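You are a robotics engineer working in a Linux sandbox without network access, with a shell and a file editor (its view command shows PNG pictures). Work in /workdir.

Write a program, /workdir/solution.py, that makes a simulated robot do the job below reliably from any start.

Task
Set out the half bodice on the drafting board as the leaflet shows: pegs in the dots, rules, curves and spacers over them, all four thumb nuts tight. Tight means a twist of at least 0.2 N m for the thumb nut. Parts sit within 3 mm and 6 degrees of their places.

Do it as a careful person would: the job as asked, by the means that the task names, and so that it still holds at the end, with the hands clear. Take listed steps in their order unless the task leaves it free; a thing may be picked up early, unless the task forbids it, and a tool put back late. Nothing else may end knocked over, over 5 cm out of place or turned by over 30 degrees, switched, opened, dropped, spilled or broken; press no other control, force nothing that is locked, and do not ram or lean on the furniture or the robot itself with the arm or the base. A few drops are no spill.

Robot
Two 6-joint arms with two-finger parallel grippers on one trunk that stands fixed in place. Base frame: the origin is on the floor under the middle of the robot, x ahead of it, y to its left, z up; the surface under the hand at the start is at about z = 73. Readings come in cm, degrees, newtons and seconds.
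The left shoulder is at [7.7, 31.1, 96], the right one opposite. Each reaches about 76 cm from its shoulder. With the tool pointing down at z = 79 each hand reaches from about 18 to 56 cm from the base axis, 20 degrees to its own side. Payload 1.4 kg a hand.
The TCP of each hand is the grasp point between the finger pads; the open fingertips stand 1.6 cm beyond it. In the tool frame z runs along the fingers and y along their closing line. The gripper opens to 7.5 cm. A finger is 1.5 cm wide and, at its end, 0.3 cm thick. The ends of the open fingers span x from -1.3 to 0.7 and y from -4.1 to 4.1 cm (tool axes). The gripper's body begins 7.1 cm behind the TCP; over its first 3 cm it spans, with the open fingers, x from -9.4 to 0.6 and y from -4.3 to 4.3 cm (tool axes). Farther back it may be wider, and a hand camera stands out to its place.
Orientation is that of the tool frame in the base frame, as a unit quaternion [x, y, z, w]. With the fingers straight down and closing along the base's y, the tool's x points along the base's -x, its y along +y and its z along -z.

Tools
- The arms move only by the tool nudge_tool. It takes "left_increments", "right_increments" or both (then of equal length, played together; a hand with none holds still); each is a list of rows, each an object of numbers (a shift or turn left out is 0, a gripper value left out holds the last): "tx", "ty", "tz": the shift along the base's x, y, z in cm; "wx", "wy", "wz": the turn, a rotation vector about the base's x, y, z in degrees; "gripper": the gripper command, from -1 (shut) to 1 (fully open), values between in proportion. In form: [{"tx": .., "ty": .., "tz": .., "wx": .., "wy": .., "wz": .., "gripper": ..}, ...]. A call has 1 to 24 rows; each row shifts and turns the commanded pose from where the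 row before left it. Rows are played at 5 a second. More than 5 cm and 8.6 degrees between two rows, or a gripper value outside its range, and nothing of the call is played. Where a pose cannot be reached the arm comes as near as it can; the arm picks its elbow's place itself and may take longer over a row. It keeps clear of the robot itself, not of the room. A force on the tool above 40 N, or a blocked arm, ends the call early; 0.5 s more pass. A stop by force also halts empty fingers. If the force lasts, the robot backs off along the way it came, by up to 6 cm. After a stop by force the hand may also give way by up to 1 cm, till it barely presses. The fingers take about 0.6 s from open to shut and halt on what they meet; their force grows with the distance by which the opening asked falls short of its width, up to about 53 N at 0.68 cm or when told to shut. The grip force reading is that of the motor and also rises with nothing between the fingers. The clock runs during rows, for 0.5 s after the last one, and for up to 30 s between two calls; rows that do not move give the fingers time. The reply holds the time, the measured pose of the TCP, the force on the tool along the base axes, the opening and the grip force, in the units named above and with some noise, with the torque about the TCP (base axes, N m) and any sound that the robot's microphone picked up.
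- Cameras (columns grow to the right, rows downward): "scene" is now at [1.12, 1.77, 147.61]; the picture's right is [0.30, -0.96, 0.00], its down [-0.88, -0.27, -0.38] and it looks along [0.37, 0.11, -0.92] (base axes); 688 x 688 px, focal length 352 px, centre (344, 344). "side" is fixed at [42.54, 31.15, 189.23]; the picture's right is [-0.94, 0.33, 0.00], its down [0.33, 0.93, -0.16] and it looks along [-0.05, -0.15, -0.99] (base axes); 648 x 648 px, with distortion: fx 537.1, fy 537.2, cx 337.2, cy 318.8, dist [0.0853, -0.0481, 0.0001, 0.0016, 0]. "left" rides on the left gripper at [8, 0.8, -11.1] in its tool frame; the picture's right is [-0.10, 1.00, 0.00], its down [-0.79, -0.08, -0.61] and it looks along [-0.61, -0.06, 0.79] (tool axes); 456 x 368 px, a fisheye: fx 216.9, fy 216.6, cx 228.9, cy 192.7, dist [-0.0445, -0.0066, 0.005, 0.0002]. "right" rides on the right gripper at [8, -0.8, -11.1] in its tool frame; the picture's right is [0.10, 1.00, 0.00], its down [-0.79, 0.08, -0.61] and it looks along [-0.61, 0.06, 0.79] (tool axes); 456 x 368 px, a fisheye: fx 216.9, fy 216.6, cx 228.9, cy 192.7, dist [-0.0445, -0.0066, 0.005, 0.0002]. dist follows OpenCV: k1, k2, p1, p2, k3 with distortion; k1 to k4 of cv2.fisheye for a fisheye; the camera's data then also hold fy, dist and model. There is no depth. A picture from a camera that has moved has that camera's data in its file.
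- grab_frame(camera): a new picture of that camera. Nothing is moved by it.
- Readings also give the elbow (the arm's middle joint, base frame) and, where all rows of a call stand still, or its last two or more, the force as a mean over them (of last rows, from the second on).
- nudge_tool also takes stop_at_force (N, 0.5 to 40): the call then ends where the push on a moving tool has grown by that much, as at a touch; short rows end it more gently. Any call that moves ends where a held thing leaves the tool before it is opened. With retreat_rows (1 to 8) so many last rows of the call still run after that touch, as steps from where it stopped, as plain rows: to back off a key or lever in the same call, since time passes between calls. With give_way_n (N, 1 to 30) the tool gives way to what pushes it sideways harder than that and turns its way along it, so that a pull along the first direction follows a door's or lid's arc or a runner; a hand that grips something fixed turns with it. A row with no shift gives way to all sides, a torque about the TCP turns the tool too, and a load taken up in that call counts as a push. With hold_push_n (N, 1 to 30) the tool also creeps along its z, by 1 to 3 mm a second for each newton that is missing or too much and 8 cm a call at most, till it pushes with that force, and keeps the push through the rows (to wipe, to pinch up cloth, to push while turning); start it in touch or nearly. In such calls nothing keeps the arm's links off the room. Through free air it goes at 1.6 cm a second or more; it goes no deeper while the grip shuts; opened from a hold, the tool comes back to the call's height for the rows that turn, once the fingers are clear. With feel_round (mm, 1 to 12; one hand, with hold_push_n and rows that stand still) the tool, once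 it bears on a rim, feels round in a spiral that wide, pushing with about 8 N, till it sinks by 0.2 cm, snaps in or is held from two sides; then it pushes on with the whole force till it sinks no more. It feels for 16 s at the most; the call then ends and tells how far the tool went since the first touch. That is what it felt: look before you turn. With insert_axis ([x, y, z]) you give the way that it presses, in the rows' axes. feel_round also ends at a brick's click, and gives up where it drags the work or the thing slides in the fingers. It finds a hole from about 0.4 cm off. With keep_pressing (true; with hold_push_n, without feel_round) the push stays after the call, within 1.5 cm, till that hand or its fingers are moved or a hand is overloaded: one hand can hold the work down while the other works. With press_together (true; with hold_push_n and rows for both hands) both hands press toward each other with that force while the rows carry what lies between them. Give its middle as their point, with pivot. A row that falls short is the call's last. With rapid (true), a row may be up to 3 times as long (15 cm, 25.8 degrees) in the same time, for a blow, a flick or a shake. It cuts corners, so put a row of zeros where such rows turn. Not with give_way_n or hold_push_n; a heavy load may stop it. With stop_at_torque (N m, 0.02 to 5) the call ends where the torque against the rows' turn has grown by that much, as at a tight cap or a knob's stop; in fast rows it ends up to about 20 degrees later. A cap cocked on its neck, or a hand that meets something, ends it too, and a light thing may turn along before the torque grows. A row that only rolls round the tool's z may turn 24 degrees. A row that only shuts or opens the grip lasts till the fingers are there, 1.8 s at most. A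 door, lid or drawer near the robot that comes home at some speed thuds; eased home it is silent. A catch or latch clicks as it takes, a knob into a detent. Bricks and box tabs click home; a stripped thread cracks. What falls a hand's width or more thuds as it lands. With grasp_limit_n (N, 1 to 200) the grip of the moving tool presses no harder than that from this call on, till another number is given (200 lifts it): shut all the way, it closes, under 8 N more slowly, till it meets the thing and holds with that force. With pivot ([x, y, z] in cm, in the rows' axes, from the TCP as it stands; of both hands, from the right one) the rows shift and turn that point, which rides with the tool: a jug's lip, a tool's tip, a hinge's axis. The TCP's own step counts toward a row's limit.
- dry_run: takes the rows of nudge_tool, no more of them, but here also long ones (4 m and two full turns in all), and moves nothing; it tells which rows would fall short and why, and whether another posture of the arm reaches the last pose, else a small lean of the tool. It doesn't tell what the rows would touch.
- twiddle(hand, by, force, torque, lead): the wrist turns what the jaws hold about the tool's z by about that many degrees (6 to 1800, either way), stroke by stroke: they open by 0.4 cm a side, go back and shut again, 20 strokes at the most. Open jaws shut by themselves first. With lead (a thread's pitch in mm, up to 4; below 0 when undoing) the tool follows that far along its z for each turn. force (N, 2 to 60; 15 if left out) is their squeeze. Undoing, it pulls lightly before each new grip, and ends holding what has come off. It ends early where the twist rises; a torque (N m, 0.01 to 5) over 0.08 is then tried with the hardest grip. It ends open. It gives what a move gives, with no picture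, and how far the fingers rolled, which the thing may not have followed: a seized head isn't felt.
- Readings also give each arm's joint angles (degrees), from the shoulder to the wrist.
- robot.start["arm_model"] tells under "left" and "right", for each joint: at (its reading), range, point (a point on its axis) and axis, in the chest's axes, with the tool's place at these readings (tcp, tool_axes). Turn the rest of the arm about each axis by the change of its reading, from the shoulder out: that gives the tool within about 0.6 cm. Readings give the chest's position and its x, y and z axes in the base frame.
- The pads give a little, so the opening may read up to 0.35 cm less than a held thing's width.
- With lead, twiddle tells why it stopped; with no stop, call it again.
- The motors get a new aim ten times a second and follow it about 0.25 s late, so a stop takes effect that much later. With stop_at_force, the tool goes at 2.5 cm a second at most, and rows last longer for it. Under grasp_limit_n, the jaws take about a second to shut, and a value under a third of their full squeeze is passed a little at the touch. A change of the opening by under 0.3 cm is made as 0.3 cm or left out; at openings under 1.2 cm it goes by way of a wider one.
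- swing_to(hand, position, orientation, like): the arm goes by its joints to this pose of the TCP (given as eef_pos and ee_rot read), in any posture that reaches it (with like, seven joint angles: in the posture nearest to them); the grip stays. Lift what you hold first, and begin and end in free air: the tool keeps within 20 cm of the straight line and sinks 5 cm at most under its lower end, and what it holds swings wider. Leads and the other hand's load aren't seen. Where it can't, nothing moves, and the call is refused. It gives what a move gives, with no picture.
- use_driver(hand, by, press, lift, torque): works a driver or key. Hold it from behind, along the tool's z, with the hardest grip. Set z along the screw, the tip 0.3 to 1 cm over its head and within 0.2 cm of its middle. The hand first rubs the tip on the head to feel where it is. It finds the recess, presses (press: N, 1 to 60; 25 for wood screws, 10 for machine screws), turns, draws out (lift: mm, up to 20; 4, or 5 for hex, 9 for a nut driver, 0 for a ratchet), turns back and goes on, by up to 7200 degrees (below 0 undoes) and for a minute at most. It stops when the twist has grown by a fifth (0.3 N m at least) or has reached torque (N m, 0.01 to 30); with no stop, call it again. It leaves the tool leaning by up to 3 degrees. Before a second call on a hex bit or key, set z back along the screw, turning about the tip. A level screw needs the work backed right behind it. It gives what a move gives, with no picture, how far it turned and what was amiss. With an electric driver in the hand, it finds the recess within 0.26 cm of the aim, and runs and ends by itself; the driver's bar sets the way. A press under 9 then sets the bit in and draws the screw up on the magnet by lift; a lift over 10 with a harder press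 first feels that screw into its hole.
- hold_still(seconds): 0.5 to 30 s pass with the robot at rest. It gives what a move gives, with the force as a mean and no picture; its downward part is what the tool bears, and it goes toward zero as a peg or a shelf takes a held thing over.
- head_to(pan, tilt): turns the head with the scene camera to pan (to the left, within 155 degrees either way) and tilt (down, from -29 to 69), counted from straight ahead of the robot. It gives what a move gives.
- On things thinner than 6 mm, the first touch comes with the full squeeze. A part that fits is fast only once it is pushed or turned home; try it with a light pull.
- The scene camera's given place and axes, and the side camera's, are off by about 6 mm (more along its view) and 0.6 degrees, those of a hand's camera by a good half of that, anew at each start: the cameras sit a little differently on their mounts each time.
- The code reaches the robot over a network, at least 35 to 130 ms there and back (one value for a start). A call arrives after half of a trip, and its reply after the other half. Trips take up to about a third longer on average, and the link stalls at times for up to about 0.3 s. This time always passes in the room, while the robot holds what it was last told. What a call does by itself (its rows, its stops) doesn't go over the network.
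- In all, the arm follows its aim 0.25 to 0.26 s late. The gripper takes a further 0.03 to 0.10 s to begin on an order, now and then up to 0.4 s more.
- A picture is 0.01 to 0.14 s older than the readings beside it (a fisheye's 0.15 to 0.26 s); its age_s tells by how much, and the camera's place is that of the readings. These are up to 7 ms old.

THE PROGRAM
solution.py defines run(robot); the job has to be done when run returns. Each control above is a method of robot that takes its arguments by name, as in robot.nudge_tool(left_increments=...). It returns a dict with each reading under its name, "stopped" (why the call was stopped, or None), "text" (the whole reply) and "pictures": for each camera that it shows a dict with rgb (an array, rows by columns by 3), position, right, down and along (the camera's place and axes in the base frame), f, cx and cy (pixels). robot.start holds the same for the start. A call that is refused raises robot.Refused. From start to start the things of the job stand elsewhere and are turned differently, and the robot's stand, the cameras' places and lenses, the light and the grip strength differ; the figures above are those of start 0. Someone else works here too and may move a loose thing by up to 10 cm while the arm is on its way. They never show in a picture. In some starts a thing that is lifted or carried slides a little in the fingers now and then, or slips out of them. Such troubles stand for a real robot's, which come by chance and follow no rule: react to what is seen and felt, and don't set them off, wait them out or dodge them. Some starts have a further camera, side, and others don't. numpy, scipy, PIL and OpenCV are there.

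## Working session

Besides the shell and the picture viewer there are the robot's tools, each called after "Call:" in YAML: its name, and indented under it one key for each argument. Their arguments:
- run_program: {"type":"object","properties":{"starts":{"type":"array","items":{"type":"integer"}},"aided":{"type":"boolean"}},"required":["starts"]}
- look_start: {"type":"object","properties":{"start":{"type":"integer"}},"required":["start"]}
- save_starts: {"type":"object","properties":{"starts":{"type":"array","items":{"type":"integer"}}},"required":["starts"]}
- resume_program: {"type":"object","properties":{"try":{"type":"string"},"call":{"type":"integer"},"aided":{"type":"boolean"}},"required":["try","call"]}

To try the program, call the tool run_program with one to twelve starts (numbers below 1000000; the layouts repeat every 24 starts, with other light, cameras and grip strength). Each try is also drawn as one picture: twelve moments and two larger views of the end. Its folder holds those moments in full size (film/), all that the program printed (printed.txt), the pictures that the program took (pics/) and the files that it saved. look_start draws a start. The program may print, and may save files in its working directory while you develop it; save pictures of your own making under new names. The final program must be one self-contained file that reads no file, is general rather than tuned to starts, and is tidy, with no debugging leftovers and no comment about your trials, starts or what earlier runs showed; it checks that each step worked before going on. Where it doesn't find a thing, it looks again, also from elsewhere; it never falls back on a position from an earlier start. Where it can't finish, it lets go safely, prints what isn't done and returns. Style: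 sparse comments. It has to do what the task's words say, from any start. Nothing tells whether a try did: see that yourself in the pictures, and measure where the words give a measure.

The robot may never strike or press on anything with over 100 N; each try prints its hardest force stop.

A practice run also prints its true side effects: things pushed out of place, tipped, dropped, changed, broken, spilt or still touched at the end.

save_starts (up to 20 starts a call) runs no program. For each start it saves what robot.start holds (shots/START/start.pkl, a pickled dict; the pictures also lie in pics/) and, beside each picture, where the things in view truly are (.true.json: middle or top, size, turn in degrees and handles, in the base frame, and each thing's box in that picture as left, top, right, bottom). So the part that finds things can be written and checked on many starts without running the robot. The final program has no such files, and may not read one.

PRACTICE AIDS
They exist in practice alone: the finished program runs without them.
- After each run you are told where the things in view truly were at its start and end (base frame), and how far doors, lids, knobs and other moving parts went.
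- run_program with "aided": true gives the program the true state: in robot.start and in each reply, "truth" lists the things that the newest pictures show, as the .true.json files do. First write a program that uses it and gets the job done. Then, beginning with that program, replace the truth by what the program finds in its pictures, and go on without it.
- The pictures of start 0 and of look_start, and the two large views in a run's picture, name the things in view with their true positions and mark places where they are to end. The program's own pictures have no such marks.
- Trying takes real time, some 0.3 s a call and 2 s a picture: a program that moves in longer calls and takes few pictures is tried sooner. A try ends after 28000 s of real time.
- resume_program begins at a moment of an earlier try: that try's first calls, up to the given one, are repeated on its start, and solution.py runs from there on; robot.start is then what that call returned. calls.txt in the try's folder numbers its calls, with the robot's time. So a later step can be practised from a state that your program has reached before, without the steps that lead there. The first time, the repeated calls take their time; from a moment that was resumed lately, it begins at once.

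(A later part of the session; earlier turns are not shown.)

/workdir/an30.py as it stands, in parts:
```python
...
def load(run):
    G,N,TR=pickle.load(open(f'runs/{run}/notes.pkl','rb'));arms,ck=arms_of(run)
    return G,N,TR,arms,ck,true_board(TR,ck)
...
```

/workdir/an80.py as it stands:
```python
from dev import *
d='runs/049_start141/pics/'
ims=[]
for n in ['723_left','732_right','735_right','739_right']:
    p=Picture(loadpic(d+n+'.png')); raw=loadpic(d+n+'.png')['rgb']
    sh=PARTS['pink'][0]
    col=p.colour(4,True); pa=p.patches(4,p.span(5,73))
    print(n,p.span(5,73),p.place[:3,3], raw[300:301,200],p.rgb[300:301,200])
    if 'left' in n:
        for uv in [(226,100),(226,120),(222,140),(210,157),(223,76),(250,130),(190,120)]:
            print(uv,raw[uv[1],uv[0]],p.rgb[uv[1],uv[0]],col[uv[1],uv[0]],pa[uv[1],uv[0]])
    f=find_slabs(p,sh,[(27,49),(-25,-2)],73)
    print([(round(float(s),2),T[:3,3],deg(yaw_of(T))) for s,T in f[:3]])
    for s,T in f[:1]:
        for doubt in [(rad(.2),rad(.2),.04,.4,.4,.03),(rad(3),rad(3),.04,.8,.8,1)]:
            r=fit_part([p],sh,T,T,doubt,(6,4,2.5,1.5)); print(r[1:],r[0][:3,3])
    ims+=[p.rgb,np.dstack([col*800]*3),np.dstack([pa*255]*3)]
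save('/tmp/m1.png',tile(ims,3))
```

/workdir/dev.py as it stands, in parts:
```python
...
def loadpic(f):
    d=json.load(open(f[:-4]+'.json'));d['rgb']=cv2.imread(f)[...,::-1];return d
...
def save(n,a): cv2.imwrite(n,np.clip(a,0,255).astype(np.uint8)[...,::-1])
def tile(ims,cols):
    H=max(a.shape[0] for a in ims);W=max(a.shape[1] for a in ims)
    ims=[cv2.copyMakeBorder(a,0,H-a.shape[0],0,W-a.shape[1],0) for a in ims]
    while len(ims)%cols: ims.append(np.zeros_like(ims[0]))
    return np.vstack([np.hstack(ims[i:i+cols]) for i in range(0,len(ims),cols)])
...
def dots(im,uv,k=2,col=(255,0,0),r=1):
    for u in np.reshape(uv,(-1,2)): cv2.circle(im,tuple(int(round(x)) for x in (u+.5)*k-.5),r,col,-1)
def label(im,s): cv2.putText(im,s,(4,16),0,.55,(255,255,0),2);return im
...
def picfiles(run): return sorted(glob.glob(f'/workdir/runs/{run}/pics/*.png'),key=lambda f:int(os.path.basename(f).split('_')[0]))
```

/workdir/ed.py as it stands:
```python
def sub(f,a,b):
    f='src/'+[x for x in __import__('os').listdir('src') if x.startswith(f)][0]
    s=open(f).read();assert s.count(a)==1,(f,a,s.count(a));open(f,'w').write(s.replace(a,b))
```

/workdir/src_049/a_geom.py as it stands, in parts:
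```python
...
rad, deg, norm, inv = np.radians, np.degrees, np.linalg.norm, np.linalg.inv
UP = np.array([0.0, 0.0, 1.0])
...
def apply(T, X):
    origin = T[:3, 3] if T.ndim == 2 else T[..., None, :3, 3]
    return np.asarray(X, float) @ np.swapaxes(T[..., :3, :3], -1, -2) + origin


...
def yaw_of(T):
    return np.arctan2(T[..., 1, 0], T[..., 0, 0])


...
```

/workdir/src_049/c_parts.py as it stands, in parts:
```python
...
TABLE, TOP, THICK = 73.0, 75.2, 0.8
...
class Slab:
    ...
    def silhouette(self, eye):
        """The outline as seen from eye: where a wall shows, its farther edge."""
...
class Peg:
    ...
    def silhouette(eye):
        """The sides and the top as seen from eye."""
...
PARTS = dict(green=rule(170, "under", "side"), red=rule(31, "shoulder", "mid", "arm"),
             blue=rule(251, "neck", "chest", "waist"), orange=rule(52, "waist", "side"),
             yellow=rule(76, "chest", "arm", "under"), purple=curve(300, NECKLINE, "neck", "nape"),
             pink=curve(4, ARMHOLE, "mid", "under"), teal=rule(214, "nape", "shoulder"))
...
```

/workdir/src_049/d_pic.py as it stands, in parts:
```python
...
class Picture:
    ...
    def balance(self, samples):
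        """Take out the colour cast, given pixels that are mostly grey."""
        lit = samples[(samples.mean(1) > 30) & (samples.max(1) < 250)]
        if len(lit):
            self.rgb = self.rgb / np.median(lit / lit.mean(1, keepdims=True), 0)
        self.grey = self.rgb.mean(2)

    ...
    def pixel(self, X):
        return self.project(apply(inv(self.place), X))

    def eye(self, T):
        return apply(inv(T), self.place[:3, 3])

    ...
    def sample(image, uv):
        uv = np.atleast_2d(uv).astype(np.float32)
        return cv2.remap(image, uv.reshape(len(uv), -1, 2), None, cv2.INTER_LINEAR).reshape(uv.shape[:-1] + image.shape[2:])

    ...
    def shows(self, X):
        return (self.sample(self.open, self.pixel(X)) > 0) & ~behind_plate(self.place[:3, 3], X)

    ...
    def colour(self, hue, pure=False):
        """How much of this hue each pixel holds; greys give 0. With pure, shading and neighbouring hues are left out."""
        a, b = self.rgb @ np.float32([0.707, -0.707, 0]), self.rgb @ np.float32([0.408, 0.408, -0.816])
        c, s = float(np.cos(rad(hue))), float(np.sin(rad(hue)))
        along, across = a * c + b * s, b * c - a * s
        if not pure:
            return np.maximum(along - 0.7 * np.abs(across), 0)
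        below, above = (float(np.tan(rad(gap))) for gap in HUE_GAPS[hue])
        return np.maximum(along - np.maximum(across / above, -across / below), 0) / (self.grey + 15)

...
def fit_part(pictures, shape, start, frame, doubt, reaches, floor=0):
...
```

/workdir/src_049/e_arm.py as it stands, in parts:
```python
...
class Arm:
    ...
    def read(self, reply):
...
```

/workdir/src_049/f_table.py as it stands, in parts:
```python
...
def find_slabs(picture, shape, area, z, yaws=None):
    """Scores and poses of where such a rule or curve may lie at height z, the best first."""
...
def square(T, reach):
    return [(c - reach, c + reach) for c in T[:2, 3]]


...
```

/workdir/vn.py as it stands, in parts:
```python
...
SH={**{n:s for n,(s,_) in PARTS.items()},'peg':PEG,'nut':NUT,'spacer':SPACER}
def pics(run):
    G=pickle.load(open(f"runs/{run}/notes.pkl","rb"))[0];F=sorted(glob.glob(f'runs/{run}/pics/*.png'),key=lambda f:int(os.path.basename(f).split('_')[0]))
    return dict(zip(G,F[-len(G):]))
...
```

```bash
cd /workdir; cat devnote.py; cat vn.py | head -60; ls runs | tr '\n' ' ' | cut -c1-6000; cat ed.py final.sh mk.sh
```

```text
import pickle,time,traceback,base64,zlib
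np.set_printoptions(precision=2,suppress=True,linewidth=220)
W0=time.time();TRUTHS={};NOTES=[];GRABS=[];OUT=open('notes.txt','w');CLOCK={'calls':0,'pics':0,'t':0,'truth':{}}
def note(tag,*a):
    a=list(a)
    if a and isinstance(a[0],Picture):
        p,thing,T=a[:3];NOTES.append((tag,p.number,p.place,cv2.imencode('.png',p.open)[1],thing and thing.name,None if T is None else T.copy()))
        a=['#%d'%p.number,thing.name if thing else '']+a[3:]
    print('c%d t%d w%d'%(CLOCK['calls'],CLOCK['t'],time.time()-W0),tag,*[('%.2f'%x if isinstance(x,(float,np.floating)) else x) for x in a],file=OUT,flush=True)
def truth_note(name):
    note('TRUTH',name,[(t['centre'],t['yaw'],t['tilt']) for t in CLOCK.get('last',[]) if name in t['name']])
class Spy:
    def __init__(s,r): s.r=r;s.start=r.start;s.Refused=r.Refused
    def __getattr__(s,n):
        f=getattr(s.r,n)
        def g(**k):
            r=f(**k);CLOCK['calls']+=1;CLOCK['t']=r.get('time_s',CLOCK['t'])
            if n=='grab_frame':
                CLOCK['pics']=CLOCK['calls'];GRABS.append(CLOCK['calls'])
                t=r.get('truth');CLOCK['last']=(t['things'] if isinstance(t,dict) else t) or [];TRUTHS[CLOCK['calls']]=CLOCK['last']

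            if r.get('stopped'):note('STOP',r['stopped'])
            for line in r.get('text','').split('\n'):
                if 'sound' in line.lower() or 'heard' in line.lower(): note('SOUND',line)
            if n=='twiddle': note('TW',[l for l in r['text'].split('\n') if not l.startswith(('left_','right_','chest','head'))])
            return r
        return g
_init=Picture.__init__
def _new(s,d): _init(s,d);s.number=CLOCK.get('pics',0)
Picture.__init__=_new
SHAPES={**{n:s for n,(s,_) in PARTS.items()},'peg':PEG,'nut':NUT,'spacer':SPACER}
CKS={}
def checkpoint(job):
    import copy
    def arm(a):
        d={k:v for k,v in a.__dict__.items() if k not in('robot','reply','load','send')}
        d['load']=a.load and (job.things.index(a.load[0]),a.load[1]);return d
    CKS[CLOCK['calls']]=copy.deepcopy(dict(arms=[arm(a) for a in job.arms],things=[{k:(v if k!='place' or v is None else STEPS.index(v)) for k,v in t.__dict__.items() if k!='shape'} for t in job.things],
        job={k:(v if k not in('letdowns','mishaps') else [([n for n in SHAPES if a in (SHAPES[n],SHAPES[n].reverse)][0],b) for a,b in v]) for k,v in job.__dict__.items() if k not in('robot','arms','things')}))
    note('CHECKPOINT')
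def restore(cls,robot,blob):
    calls,d=pickle.loads(zlib.decompress(base64.b64decode(blob)));CLOCK['calls']=calls
    job=cls.__new__(cls);job.__dict__.update(d['job']);job.letdowns=[(SHAPES[a],b) for a,b in job.letdowns];job.mishaps=[(SHAPES[a],b) for a,b in getattr(job,'mishaps',[])];job.robot=robot;job.things=[];job.arms=[]
    for t in d['things']:
        x=Thing(t['name'],SHAPES[t['name']]);x.__dict__.update(t);x.place=None if x.place is None else STEPS[x.place];job.things.append(x)
    for a in d['arms']:
        x=Arm.__new__(Arm);x.astray=False;x.__dict__.update(a);x.robot=robot;x.reply=robot.start
        x.load=a['load'] and (job.things[a['load'][0]],a['load'][1]);job.arms.append(x)
    return job
def keep(job):
    checkpoint(job);pickle.dump(CKS,open('cks.pkl','wb'));pickle.dump((GRABS,NOTES,TRUTHS),open('notes.pkl','wb'))
# view notes: vn.py run [filter] -> v/a.png
from dev import *
SH={**{n:s for n,(s,_) in PARTS.items()},'peg':PEG,'nut':NUT,'spacer':SPACER}
def pics(run):
    G=pickle.load(open(f"runs/{run}/notes.pkl","rb"))[0];F=sorted(glob.glob(f'runs/{run}/pics/*.png'),key=lambda f:int(os.path.basename(f).split('_')[0]))
    return dict(zip(G,F[-len(G):]))
def show(run,nums,k=2,crop=None,plain=False):
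    N=pickle.load(open(f'runs/{run}/notes.pkl','rb'))[1];P=pics(run);ims=[]
    for n in nums:
        if nums and n not in nums: continue
        p=Picture(loadpic(P[n]));im=canvas(p,k);im*=230/np.percentile(im,98)
        for tag,m,place,op,name,T in N:
            if m!=n or T is None or plain: continue
            p.place=place
            if name is None: dots(im,p.pixel(apply(T,np.vstack([LINES[0],DOT_RIMS[0]]))),k,(0,255,0),1 if k>2 else 0)
            else: dots(im,p.pixel(apply(T,SH[name].silhouette(apply(inv(T),place[:3,3]))[0])),k,(255,0,0),1)
        if crop: im=im[crop[1]*k:crop[3]*k,crop[0]*k:crop[2]*k].copy()
        ims.append(label(im,str(n)))
    return ims
OFF=0
if __name__=='__main__':
    import argparse;a=argparse.ArgumentParser();a.add_argument('run');a.add_argument('nums',type=int,nargs='*');a.add_argument('-k',type=int,default=2);a.add_argument('-c',type=int,nargs=4);a.add_argument('-n',type=int,default=2);a.add_argument('-o',type=int,default=0);a.add_argument('-p',action='store_true');a=a.parse_args();OFF=a.o
    save('v/a.png',tile(show(a.run,a.nums,a.k,a.c,a.p),a.n))
003_start0 004_start0 004_start1 005_start0 006_start2 006_start3 006_start4 007_start0 007_start5 008_start0 008_start2 008_start23 009_start1 009_start2 010_start13 010_start2 010_start20 010_start7 011_start0 012_start0 013_start0 014_start0 015_start0 015_start5 016_start0 017_start0 018_start0 019_start0 020_start0 021_start0 022_start0 023_start0 024_start0 025_start0 026_start0 027_start0 028_start0 029_start0 030_start0 031_start1 031_start10 031_start11 031_start12 031_start2 031_start3 031_start4 031_start5 031_start6 031_start7 031_start8 031_start9 032_start26 032_start33 033_start30 033_start34 033_start37 033_start38 033_start39 033_start40 033_start41 033_start42 033_start44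 033_start45 033_start46 033_start47 034_start48 034_start49 034_start50 034_start51 034_start52 034_start53 034_start55 034_start56 034_start57 034_start59 034_start60 034_start67 035_start50 036_start50 037_start72 037_start74 037_start75 037_start78 037_start85 037_start86 037_start87 037_start88 037_start92 037_start93 037_start94 037_start95 038_start1 038_start10 038_start17 038_start18 038_start5 038_start9 039_start18 040_start18 041_start0 041_start1 041_start4 041_start5 041_start6 041_start7 042_start0 042_start1 042_start4 042_start5 042_start6 042_start7 043_start56 043_start74 043_start75 043_start87 043_start88 043_start95 044_start100 044_start101 044_start102 044_start103 044_start104 044_start105 044_start106 044_start107 044_start96 044_start97 044_start98 044_start99 045_start108 045_start109 045_start110 045_start111 045_start112 045_start113 045_start114 045_start115 045_start116 045_start117 045_start118 045_start119 046_start120 046_start121 046_start122 046_start123 046_start124 046_start125 046_start126 046_start127 046_start128 046_start129 046_start130 046_start131 047_start100 048_start100 049_start132 049_start133 049_start134 049_start135 049_start136 049_start137 049_start138 049_start139 049_start140 049_start141 
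def sub(f,a,b):
    f='src/'+[x for x in __import__('os').listdir('src') if x.startswith(f)][0]
    s=open(f).read();assert s.count(a)==1,(f,a,s.count(a));open(f,'w').write(s.replace(a,b))
#!/bin/sh
cat src/*.py | grep -v '#D$' > solution.py
python3 -c "import solution" && python3 -m pyflakes solution.py 2>/dev/null
wc solution.py
#!/bin/sh
cat src/*.py "$@" > solution.py
```

```bash
cd /workdir; nproc; cat > an81.py <<'E'
from vn import *
from multiprocessing import Pool
def one(run):
    out=[]
    try: G,N,_=pickle.load(open(f'runs/{run}/notes.pkl','rb'));P=pics(run)
    except Exception as e: return out
    last={}
    for tag,m,place,op,name,T in N:
        if tag in('sight','held','confirm') and name in PARTS and T is not None and m in P: last.setdefault((tag,m,name),[]).append((place,op,T))
    for (tag,m,name),L in last.items():
        p=Picture(loadpic(P[m]));p.place=L[0][0];p.open=cv2.imdecode(L[0][1],0);sh=SH[name]
        best=None
        for _,_,T in L:
            r=fit_part([p],sh,T,T,(rad(.2),rad(.2),.04,.4,.4,.03),(2.5,1.5))
            if best is None or r[2]>best[2]: best=r
        X=apply(best[0],sh.spine+THICK*UP);ok=p.shows(X)
        if ok.sum()<3: continue
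        c=p.sample(p.colour(sh.hue,True),p.pixel(X))[ok]
        f=find_slabs(p,sh,square(best[0],3),best[0][2,3],yaw_of(best[0])+rad(np.arange(-6,7,3))) if tag=='sight' else []
        out.append((run,P[m],tag,name,float(best[1]),best[2],float(np.percentile(c,25)),float(f[0][0]) if f else 0,p.place,L[0][1],best[0]))
    return out
if __name__=='__main__':
    runs=[r for r in sorted(os.listdir('runs')) if '033'<=r[:3]<='044']
    R=sum(Pool().map(one,runs),[]);pickle.dump(R,open('slabs.pkl','wb'))
    for tag in('sight','held','confirm'):
        for n in PARTS:
            a=np.array([r[4:8] for r in R if r[2]==tag and r[3]==n])
            print(tag,n,len(a),'share',np.percentile(a[:,0],(0,2,10,50)),'col',np.percentile(a[:,2],(0,2,10,50)),'find',np.percentile(a[:,3],(0,2,10,50)))
E
time OMP_NUM_THREADS=1 python3 an81.py
```

```text
2
sight green 193 share [0.06 0.55 0.64 0.84] col [0.   0.   0.   0.04] find [0.32 0.38 0.43 0.72]
sight red 129 share [0.82 0.86 0.92 0.97] col [0.07 0.09 0.12 0.14] find [0.   0.6  0.71 0.82]
sight blue 99 share [0.83 0.88 0.91 0.97] col [0.1  0.11 0.13 0.15] find [0.5  0.51 0.55 0.66]
sight orange 151 share [0.   0.8  0.93 0.99] col [0.   0.41 0.54 0.63] find [0.   0.66 0.78 0.86]
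sight yellow 116 share [0.7  0.89 0.94 0.99] col [0.28 0.42 0.49 0.55] find [0.66 0.69 0.73 0.81]
sight purple 197 share [0.   0.4  0.86 0.96] col [0.   0.05 0.15 0.29] find [0.35 0.56 0.65 0.79]
sight pink 103 share [0.54 0.61 0.84 0.92] col [0.   0.01 0.14 0.24] find [0.   0.34 0.62 0.78]
sight teal 183 share [0.81 0.85 0.88 0.94] col [0.   0.   0.03 0.06] find [0.55 0.62 0.68 0.8 ]
held green 264 share [0.26 0.29 0.37 0.94] col [0.   0.   0.   0.05] find [0. 0. 0. 0.]
held red 194 share [0.72 0.85 0.91 0.97] col [0.   0.01 0.05 0.11] find [0. 0. 0. 0.]
held blue 219 share [0.68 0.79 0.86 0.97] col [0.08 0.09 0.1  0.13] find [0. 0. 0. 0.]
held orange 307 share [0.64 0.71 0.79 0.95] col [0.   0.   0.01 0.14] find [0. 0. 0. 0.]
held yellow 193 share [0.71 0.8  0.85 0.96] col [0.05 0.11 0.17 0.26] find [0. 0. 0. 0.]
held purple 223 share [0.25 0.37 0.68 0.86] col [0.04 0.05 0.09 0.22] find [0. 0. 0. 0.]
held pink 257 share [0.63 0.76 0.9  0.96] col [0.05 0.17 0.2  0.25] find [0. 0. 0. 0.]
held teal 170 share [0.62 0.76 0.8  0.9 ] col [0.01 0.02 0.04 0.06] find [0. 0. 0. 0.]
confirm green 53 share [0.57 0.73 0.81 0.87] col [0.01 0.02 0.04 0.07] find [0. 0. 0. 0.]
confirm red 49 share [0.12 0.12 0.88 0.92] col [0.   0.   0.05 0.09] find [0. 0. 0. 0.]
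confirm blue 46 share [0.86 0.87 0.88 0.92] col [0.   0.01 0.06 0.1 ] find [0. 0. 0. 0.]
confirm orange 45 share [0.81 0.83 0.91 0.95] col [0.1  0.11 0.13 0.29] find [0. 0. 0. 0.]
confirm yellow 47 share [0.1  0.18 0.92 0.95] col [0.   0.   0.27 0.37] find [0. 0. 0. 0.]
confirm purple 44 share [0.48 0.64 0.78 0.88] col [0.16 0.19 0.21 0.34] find [0. 0. 0. 0.]
confirm pink 44 share [0.11 0.12 0.73 0.83] col [0.   0.   0.21 0.28] find [0. 0. 0. 0.]
confirm teal 37 share [0.75 0.78 0.84 0.88] col [0.02 0.03 0.06 0.08] find [0. 0. 0. 0.]
real	1m13.841s
user	2m10.552s
sys	0m3.501s
```

```bash
cd /workdir; cat > an82.py <<'E'
from vn import *
R=pickle.load(open('slabs.pkl','rb'));ims=[]
for n,tag,k in (('green','sight',8),('green','held',4),('purple','sight',4),('pink','sight',4)):
    seen=set()
    for r in sorted([r for r in R if r[3]==n and r[2]==tag],key=lambda r:r[4]):
        if r[0] in seen: continue
        seen.add(r[0])
        p=Picture(loadpic(r[1]));p.place=r[8];im=loadpic(r[1])['rgb'].astype(np.float32).copy()
        dots(im,p.pixel(apply(r[10],SH[n].silhouette(p.eye(r[10]))[0][::2])),1,(255,0,0),0)
        ims.append(label(im[:270,50:400].copy(),'%s %s %.2f %.2f'%(r[0],tag,r[4],r[7])))
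        if len(seen)==k: break
save('/tmp/m1.png',tile(ims,4))
E
python3 an82.py
```

```text
(no output)
```

View /tmp/m1.png

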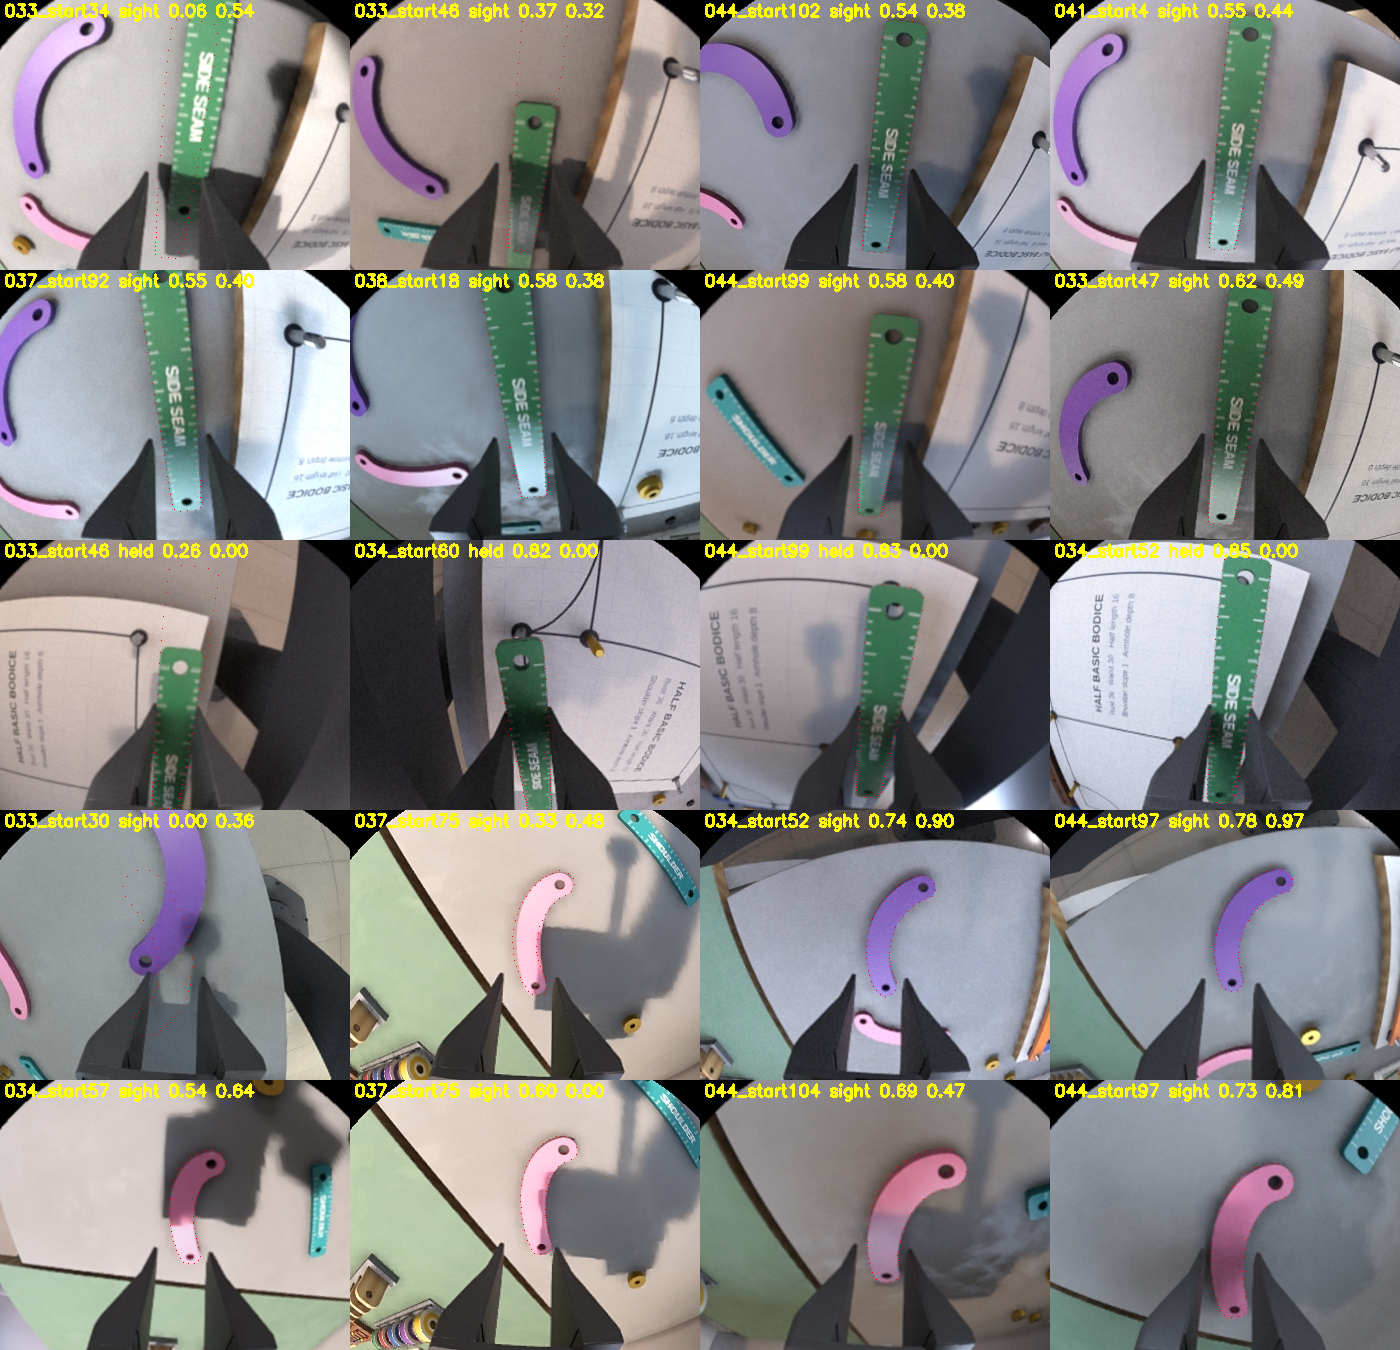

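```bash
cd /workdir; python3 - <<'E'
from ed import sub
sub('d','''        self.rgb = data["rgb"].astype(np.float32)
        self.balance(self.rgb.reshape(-1, 3))
''','''        self.rgb = raw = data["rgb"].astype(np.float32)
        self.balance(raw.reshape(-1, 3))
        self.mend_red(raw)
''')
sub('d','''    def bend(self, t):''','''    def mend_red(self, raw):
        """Glare clips the red of pink, which then passes for white or purple. Its blue and green tell what is missing."""
        bluer = cv2.blur(np.minimum(raw[..., 2] - raw[..., 1], self.rgb[..., 2] - self.rgb[..., 1]), (2, 2))
        missing = (self.rgb[..., 1] + 2.5 * bluer - self.rgb[..., 0]).clip(0, 2.5 * bluer.clip(0))
        self.rgb[..., 0] += missing * (raw[..., 0] > 235)

    def bend(self, t):''')
sub('d','cv2.blur(np.minimum(raw[..., 2] - raw[..., 1], self.rgb[..., 2] - self.rgb[..., 1]), (2, 2))','np.minimum(raw[..., 2] - raw[..., 1], self.rgb[..., 2] - self.rgb[..., 1]).clip(0)')
sub('d','clip(0, 2.5 * bluer.clip(0))','clip(0, 2.5 * bluer)')
E
python3 an80.py; cp slabs.pkl slabs_old.pkl; OMP_NUM_THREADS=1 python3 an81.py | grep -E 'pink|purple'
```

```text
723_left 61 [41.79 -0.22 90.85] [[41 41 49]] [[39.65 41.71 50.11]]
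(226, 100) [250 234 244] [263.04 238.04 249.55] 0.066895805 0.16769135
(226, 120) [255 230 249] [281.47 233.97 254.66] 0.12789032 0.50875
(222, 140) [249 221 240] [272.32 224.82 245.45] 0.13155268 0.4607363
(210, 157) [251 219 240] [275.28 222.78 245.45] 0.14422749 0.50512725
(223, 76) [139  79 109] [134.41  80.36 111.48] 0.2576795 0.6459392
(250, 130) [216 201 198] [208.86 204.47 202.5 ] 0.0 0.0
(190, 120) [216 204 201] [208.86 207.52 205.57] 0.0 0.0
[(0.69, array([ 39.3, -16. ,  73. ]), np.float64(-90.00000000000001))]
(np.float64(0.8620689655172413), 100) [ 39.16 -16.    73.  ]
(np.float64(0.9137931034482759), 106) [ 39.11 -16.29  72.64]
732_right 49 [ 34.47 -17.48  95.1 ] [[117 115 124]] [[111.18 117.47 128.46]]
[(0.93, array([ 39. , -13.6,  73. ]), np.float64(-90.00000000000001))]
(np.float64(0.6551724137931034), 76) [ 38.9  -13.69  73.  ]
(np.float64(0.8275862068965517), 96) [ 39.04 -13.78  72.35]
735_right 53 [33.08 -5.72 93.53] [[85 80 82]] [[81.14 81.58 84.71]]
[(0.85, array([ 39.3, -13.3,  73. ]), np.float64(-93.00000000000003)), (0.49, array([41.4, -9.1, 73. ]), np.float64(87.0))]
(np.float64(0.6293103448275862), 73) [ 39.19 -13.39  72.99]
(np.float64(0.7844827586206896), 91) [ 39.36 -13.44  72.6 ]
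739_right 53 [ 44.31 -22.88  93.37] [[102  94  99]] [[ 97.41  96.2  101.59]]
[(0.91, array([ 39.6, -13.9,  73. ]), np.float64(-90.00000000000001))]
(np.float64(0.9224137931034483), 107) [ 39.6  -13.81  72.99]
(np.float64(0.9568965517241379), 111) [ 39.5  -13.75  72.7 ]
sight purple 197 share [0.   0.16 0.86 0.96] col [0.   0.   0.15 0.29] find [0.   0.32 0.65 0.79]
sight pink 103 share [0.69 0.73 0.86 0.92] col [0.02 0.07 0.16 0.25] find [0.43 0.47 0.65 0.8 ]
held purple 223 share [0.25 0.37 0.68 0.86] col [0.04 0.05 0.09 0.22] find [0. 0. 0. 0.]
held pink 257 share [0.63 0.79 0.9  0.96] col [0.05 0.17 0.2  0.25] find [0. 0. 0. 0.]
confirm purple 44 share [0.48 0.64 0.78 0.88] col [0.16 0.19 0.21 0.34] find [0. 0. 0. 0.]
confirm pink 44 share [0.11 0.12 0.73 0.83] col [0.   0.   0.21 0.28] find [0. 0. 0. 0.]
```

View /tmp/m1.png

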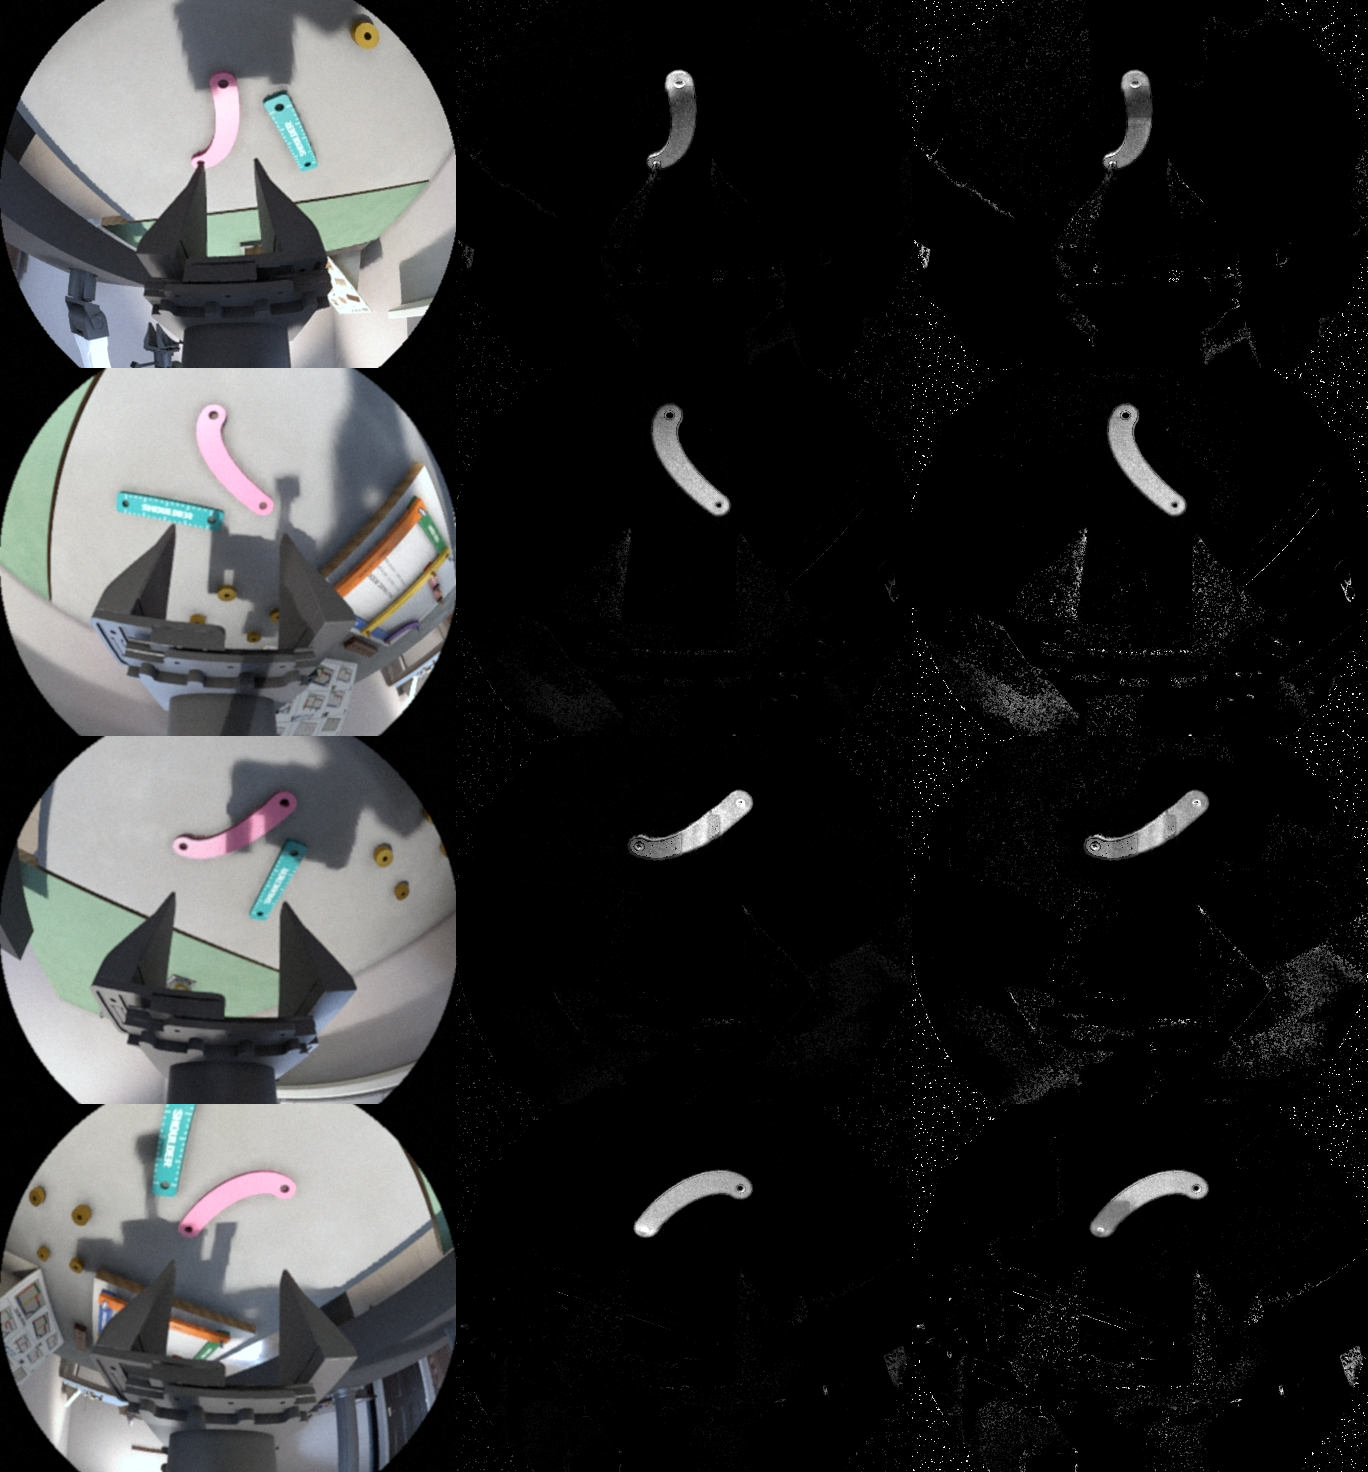

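```bash
cd /workdir; python3 - <<'E'
from ed import sub
sub('d','np.minimum(raw[..., 2] - raw[..., 1], self.rgb[..., 2] - self.rgb[..., 1]).clip(0)','np.minimum(raw[..., ::2].min(2) - raw[..., 1], self.rgb[..., 2] - self.rgb[..., 1]).clip(0)')
E
cat > an83.py <<'E'
from dev import *
from multiprocessing import Pool
def one(run):
    F=picfiles(run);out=[]
    for f in F[4::9]+[f for f in F if 'scene' in f][1:3]:
        if 'side' in f: continue
        d=loadpic(f);p=Picture(d);a=p.colour(4,True)
        m=Picture.mend_red;Picture.mend_red=lambda s,r:0;q=Picture(d);Picture.mend_red=m
        b=q.colour(4,True);out.append((int(((a-b>0.03)*p.open).sum()),f))
    return max(out)
if __name__=='__main__':
    runs=[r for r in sorted(os.listdir('runs')) if '044'<=r[:3]<='049' and r[:3] not in('047','048')]
    R=sorted(Pool().map(one,runs),reverse=True);print([r[0] for r in R]);ims=[]
    for n,f in R[:8]:
        p=Picture(loadpic(f));a=p.colour(4,True)
        ims+=[label(cv2.resize(p.rgb,(342,276)),f[14:]),cv2.resize(np.dstack([a*1200]*3),(342,276),interpolation=cv2.INTER_AREA)]
    save('/tmp/m1.png',tile(ims,4))
E
OMP_NUM_THREADS=1 python3 an83.py
```

```text
[3951, 2984, 2767, 2648, 1849, 1154, 948, 918, 876, 794, 750, 624, 578, 517, 491, 490, 468, 445, 431, 287, 123, 114, 84, 53, 40, 37, 24, 20, 13, 12, 10, 6, 6, 5, 5, 5, 4, 4, 3, 1, 1, 0, 0, 0, 0, 0]
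```

View /tmp/m1.png

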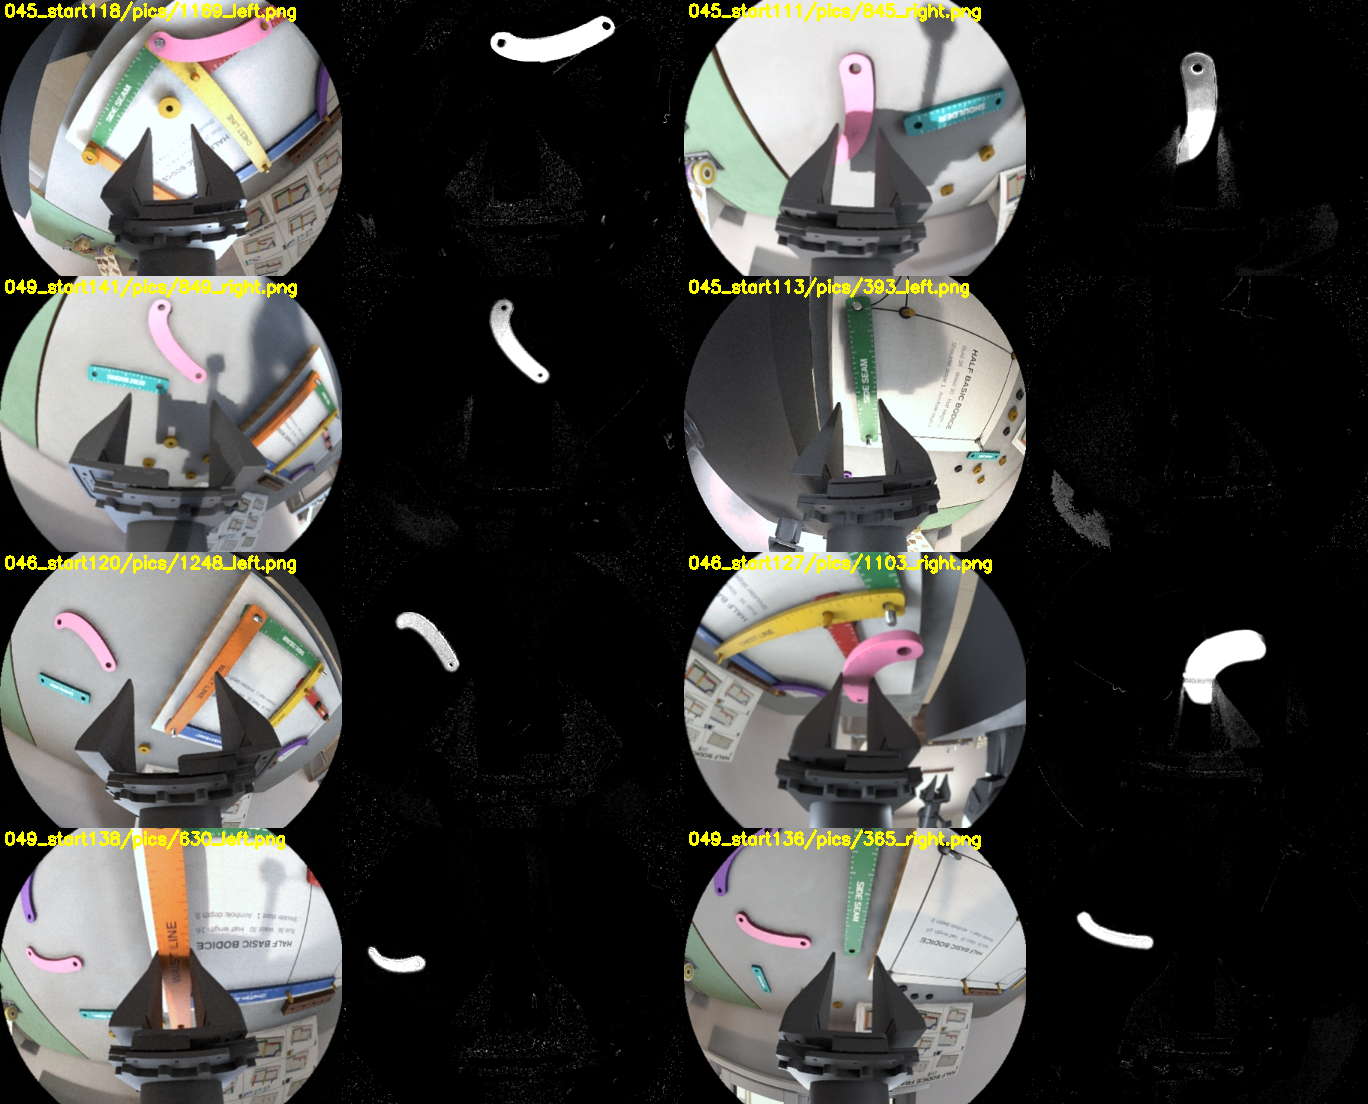

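```bash
cd /workdir; python3 - <<'E'
from ed import sub
sub('d','        self.mend_red(raw)\n','        self.lost_red = self.clipped_red(raw)\n')
s=open('src/d_pic.py').read()
i=s.index('    def mend_red');j=s.index('    def bend')
s=s[:i]+'''    def clipped_red(self, raw):
        """Glare clips the red of pink, which then passes for white or purple. Its blue and green tell what is missing."""
        bluer = np.minimum(raw[..., ::2].min(2) - raw[..., 1], self.rgb[..., 2] - self.rgb[..., 1]).clip(0)
        missing = (self.rgb[..., 1] + 2.5 * bluer - self.rgb[..., 0]).clip(0, 2.5 * bluer)
        return missing * np.clip((raw[..., 0] - 220) / 20, 0, 1)

'''+s[j:]
open('src/d_pic.py','w').write(s)
sub('d','''        a, b = self.rgb @ np.float32([0.707, -0.707, 0]), self.rgb @ np.float32([0.408, 0.408, -0.816])
''','''        a, b = (self.rgb @ axis + self.lost_red * axis[0] for axis in np.float32([[0.707, -0.707, 0], [0.408, 0.408, -0.816]]))
''')
E
python3 an80.py | grep -v '^('; python3 an80.py | grep '^(np'; OMP_NUM_THREADS=1 python3 an81.py; grep -n "letdowns" src/*.py
```

```text
723_left 61 [41.79 -0.22 90.85] [[41 41 49]] [[39.65 41.71 50.11]]
[(0.69, array([ 39.3, -16. ,  73. ]), np.float64(-90.00000000000001))]
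732_right 49 [ 34.47 -17.48  95.1 ] [[117 115 124]] [[111.18 117.47 128.46]]
[(0.93, array([ 39. , -13.6,  73. ]), np.float64(-90.00000000000001))]
735_right 53 [33.08 -5.72 93.53] [[85 80 82]] [[81.14 81.58 84.71]]
[(0.85, array([ 39.3, -13.3,  73. ]), np.float64(-93.00000000000003)), (0.49, array([41.4, -9.1, 73. ]), np.float64(87.0))]
739_right 53 [ 44.31 -22.88  93.37] [[102  94  99]] [[ 97.41  96.2  101.59]]
[(0.92, array([ 39.6, -13.9,  73. ]), np.float64(-90.00000000000001))]
(np.float64(0.8189655172413793), 95) [ 39.16 -16.01  73.01]
(np.float64(0.9137931034482759), 106) [ 39.12 -16.24  72.73]
(np.float64(0.646551724137931), 75) [ 38.93 -13.72  72.99]
(np.float64(0.9224137931034483), 107) [ 39.05 -13.8   72.47]
(np.float64(0.6810344827586207), 79) [ 39.19 -13.37  72.99]
(np.float64(0.8275862068965517), 96) [ 39.35 -13.44  72.65]
(np.float64(0.896551724137931), 104) [ 39.58 -13.79  72.99]
(np.float64(0.9224137931034483), 107) [ 39.53 -13.76  72.82]
sight green 193 share [0.06 0.55 0.64 0.84] col [0.   0.   0.   0.04] find [0.32 0.38 0.43 0.72]
sight red 129 share [0.82 0.86 0.92 0.97] col [0.07 0.09 0.12 0.14] find [0.   0.6  0.71 0.82]
sight blue 99 share [0.83 0.88 0.91 0.97] col [0.1  0.11 0.13 0.15] find [0.5  0.51 0.55 0.66]
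sight orange 151 share [0.   0.8  0.93 0.99] col [0.   0.41 0.54 0.63] find [0.   0.66 0.78 0.86]
sight yellow 116 share [0.7  0.89 0.94 0.99] col [0.28 0.42 0.49 0.55] find [0.66 0.69 0.73 0.81]
sight purple 197 share [0.   0.16 0.86 0.96] col [0.   0.   0.15 0.29] find [0.   0.32 0.65 0.79]
sight pink 103 share [0.69 0.81 0.86 0.92] col [0.02 0.07 0.16 0.24] find [0.43 0.46 0.65 0.8 ]
sight teal 183 share [0.81 0.85 0.88 0.94] col [0.   0.   0.03 0.06] find [0.55 0.62 0.68 0.8 ]
held green 264 share [0.26 0.29 0.37 0.94] col [0.   0.   0.   0.05] find [0. 0. 0. 0.]
held red 194 share [0.72 0.85 0.91 0.97] col [0.   0.01 0.05 0.11] find [0. 0. 0. 0.]
held blue 219 share [0.68 0.79 0.86 0.97] col [0.08 0.09 0.1  0.13] find [0. 0. 0. 0.]
held orange 307 share [0.64 0.71 0.79 0.95] col [0.   0.   0.01 0.14] find [0. 0. 0. 0.]
held yellow 193 share [0.71 0.8  0.85 0.96] col [0.05 0.11 0.17 0.26] find [0. 0. 0. 0.]
held purple 223 share [0.25 0.37 0.68 0.86] col [0.04 0.05 0.09 0.22] find [0. 0. 0. 0.]
held pink 257 share [0.63 0.76 0.9  0.96] col [0.05 0.17 0.2  0.25] find [0. 0. 0. 0.]
held teal 170 share [0.62 0.76 0.8  0.9 ] col [0.01 0.02 0.04 0.06] find [0. 0. 0. 0.]
confirm green 53 share [0.57 0.73 0.81 0.87] col [0.01 0.02 0.04 0.07] find [0. 0. 0. 0.]
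confirm red 49 share [0.12 0.12 0.88 0.92] col [0.   0.   0.05 0.09] find [0. 0. 0. 0.]
confirm blue 46 share [0.86 0.87 0.88 0.92] col [0.   0.01 0.06 0.1 ] find [0. 0. 0. 0.]
confirm orange 45 share [0.81 0.83 0.91 0.95] col [0.1  0.11 0.13 0.29] find [0. 0. 0. 0.]
confirm yellow 47 share [0.1  0.18 0.92 0.95] col [0.   0.   0.27 0.37] find [0. 0. 0. 0.]
confirm purple 44 share [0.48 0.64 0.78 0.88] col [0.16 0.19 0.21 0.34] find [0. 0. 0. 0.]
confirm pink 44 share [0.11 0.12 0.73 0.83] col [0.   0.   0.21 0.28] find [0. 0. 0. 0.]
confirm teal 37 share [0.75 0.78 0.84 0.88] col [0.02 0.03 0.06 0.08] find [0. 0. 0. 0.]
src/h_stock.py:172:        self.letdowns, self.mishaps = [], []
src/h_stock.py:179:        return sum(sought is shape and apart(T, spot) < 1.5 for sought, spot in self.letdowns)
src/h_stock.py:304:            self.letdowns = []
src/h_stock.py:346:            self.letdowns.append((thing.shape, known))
```

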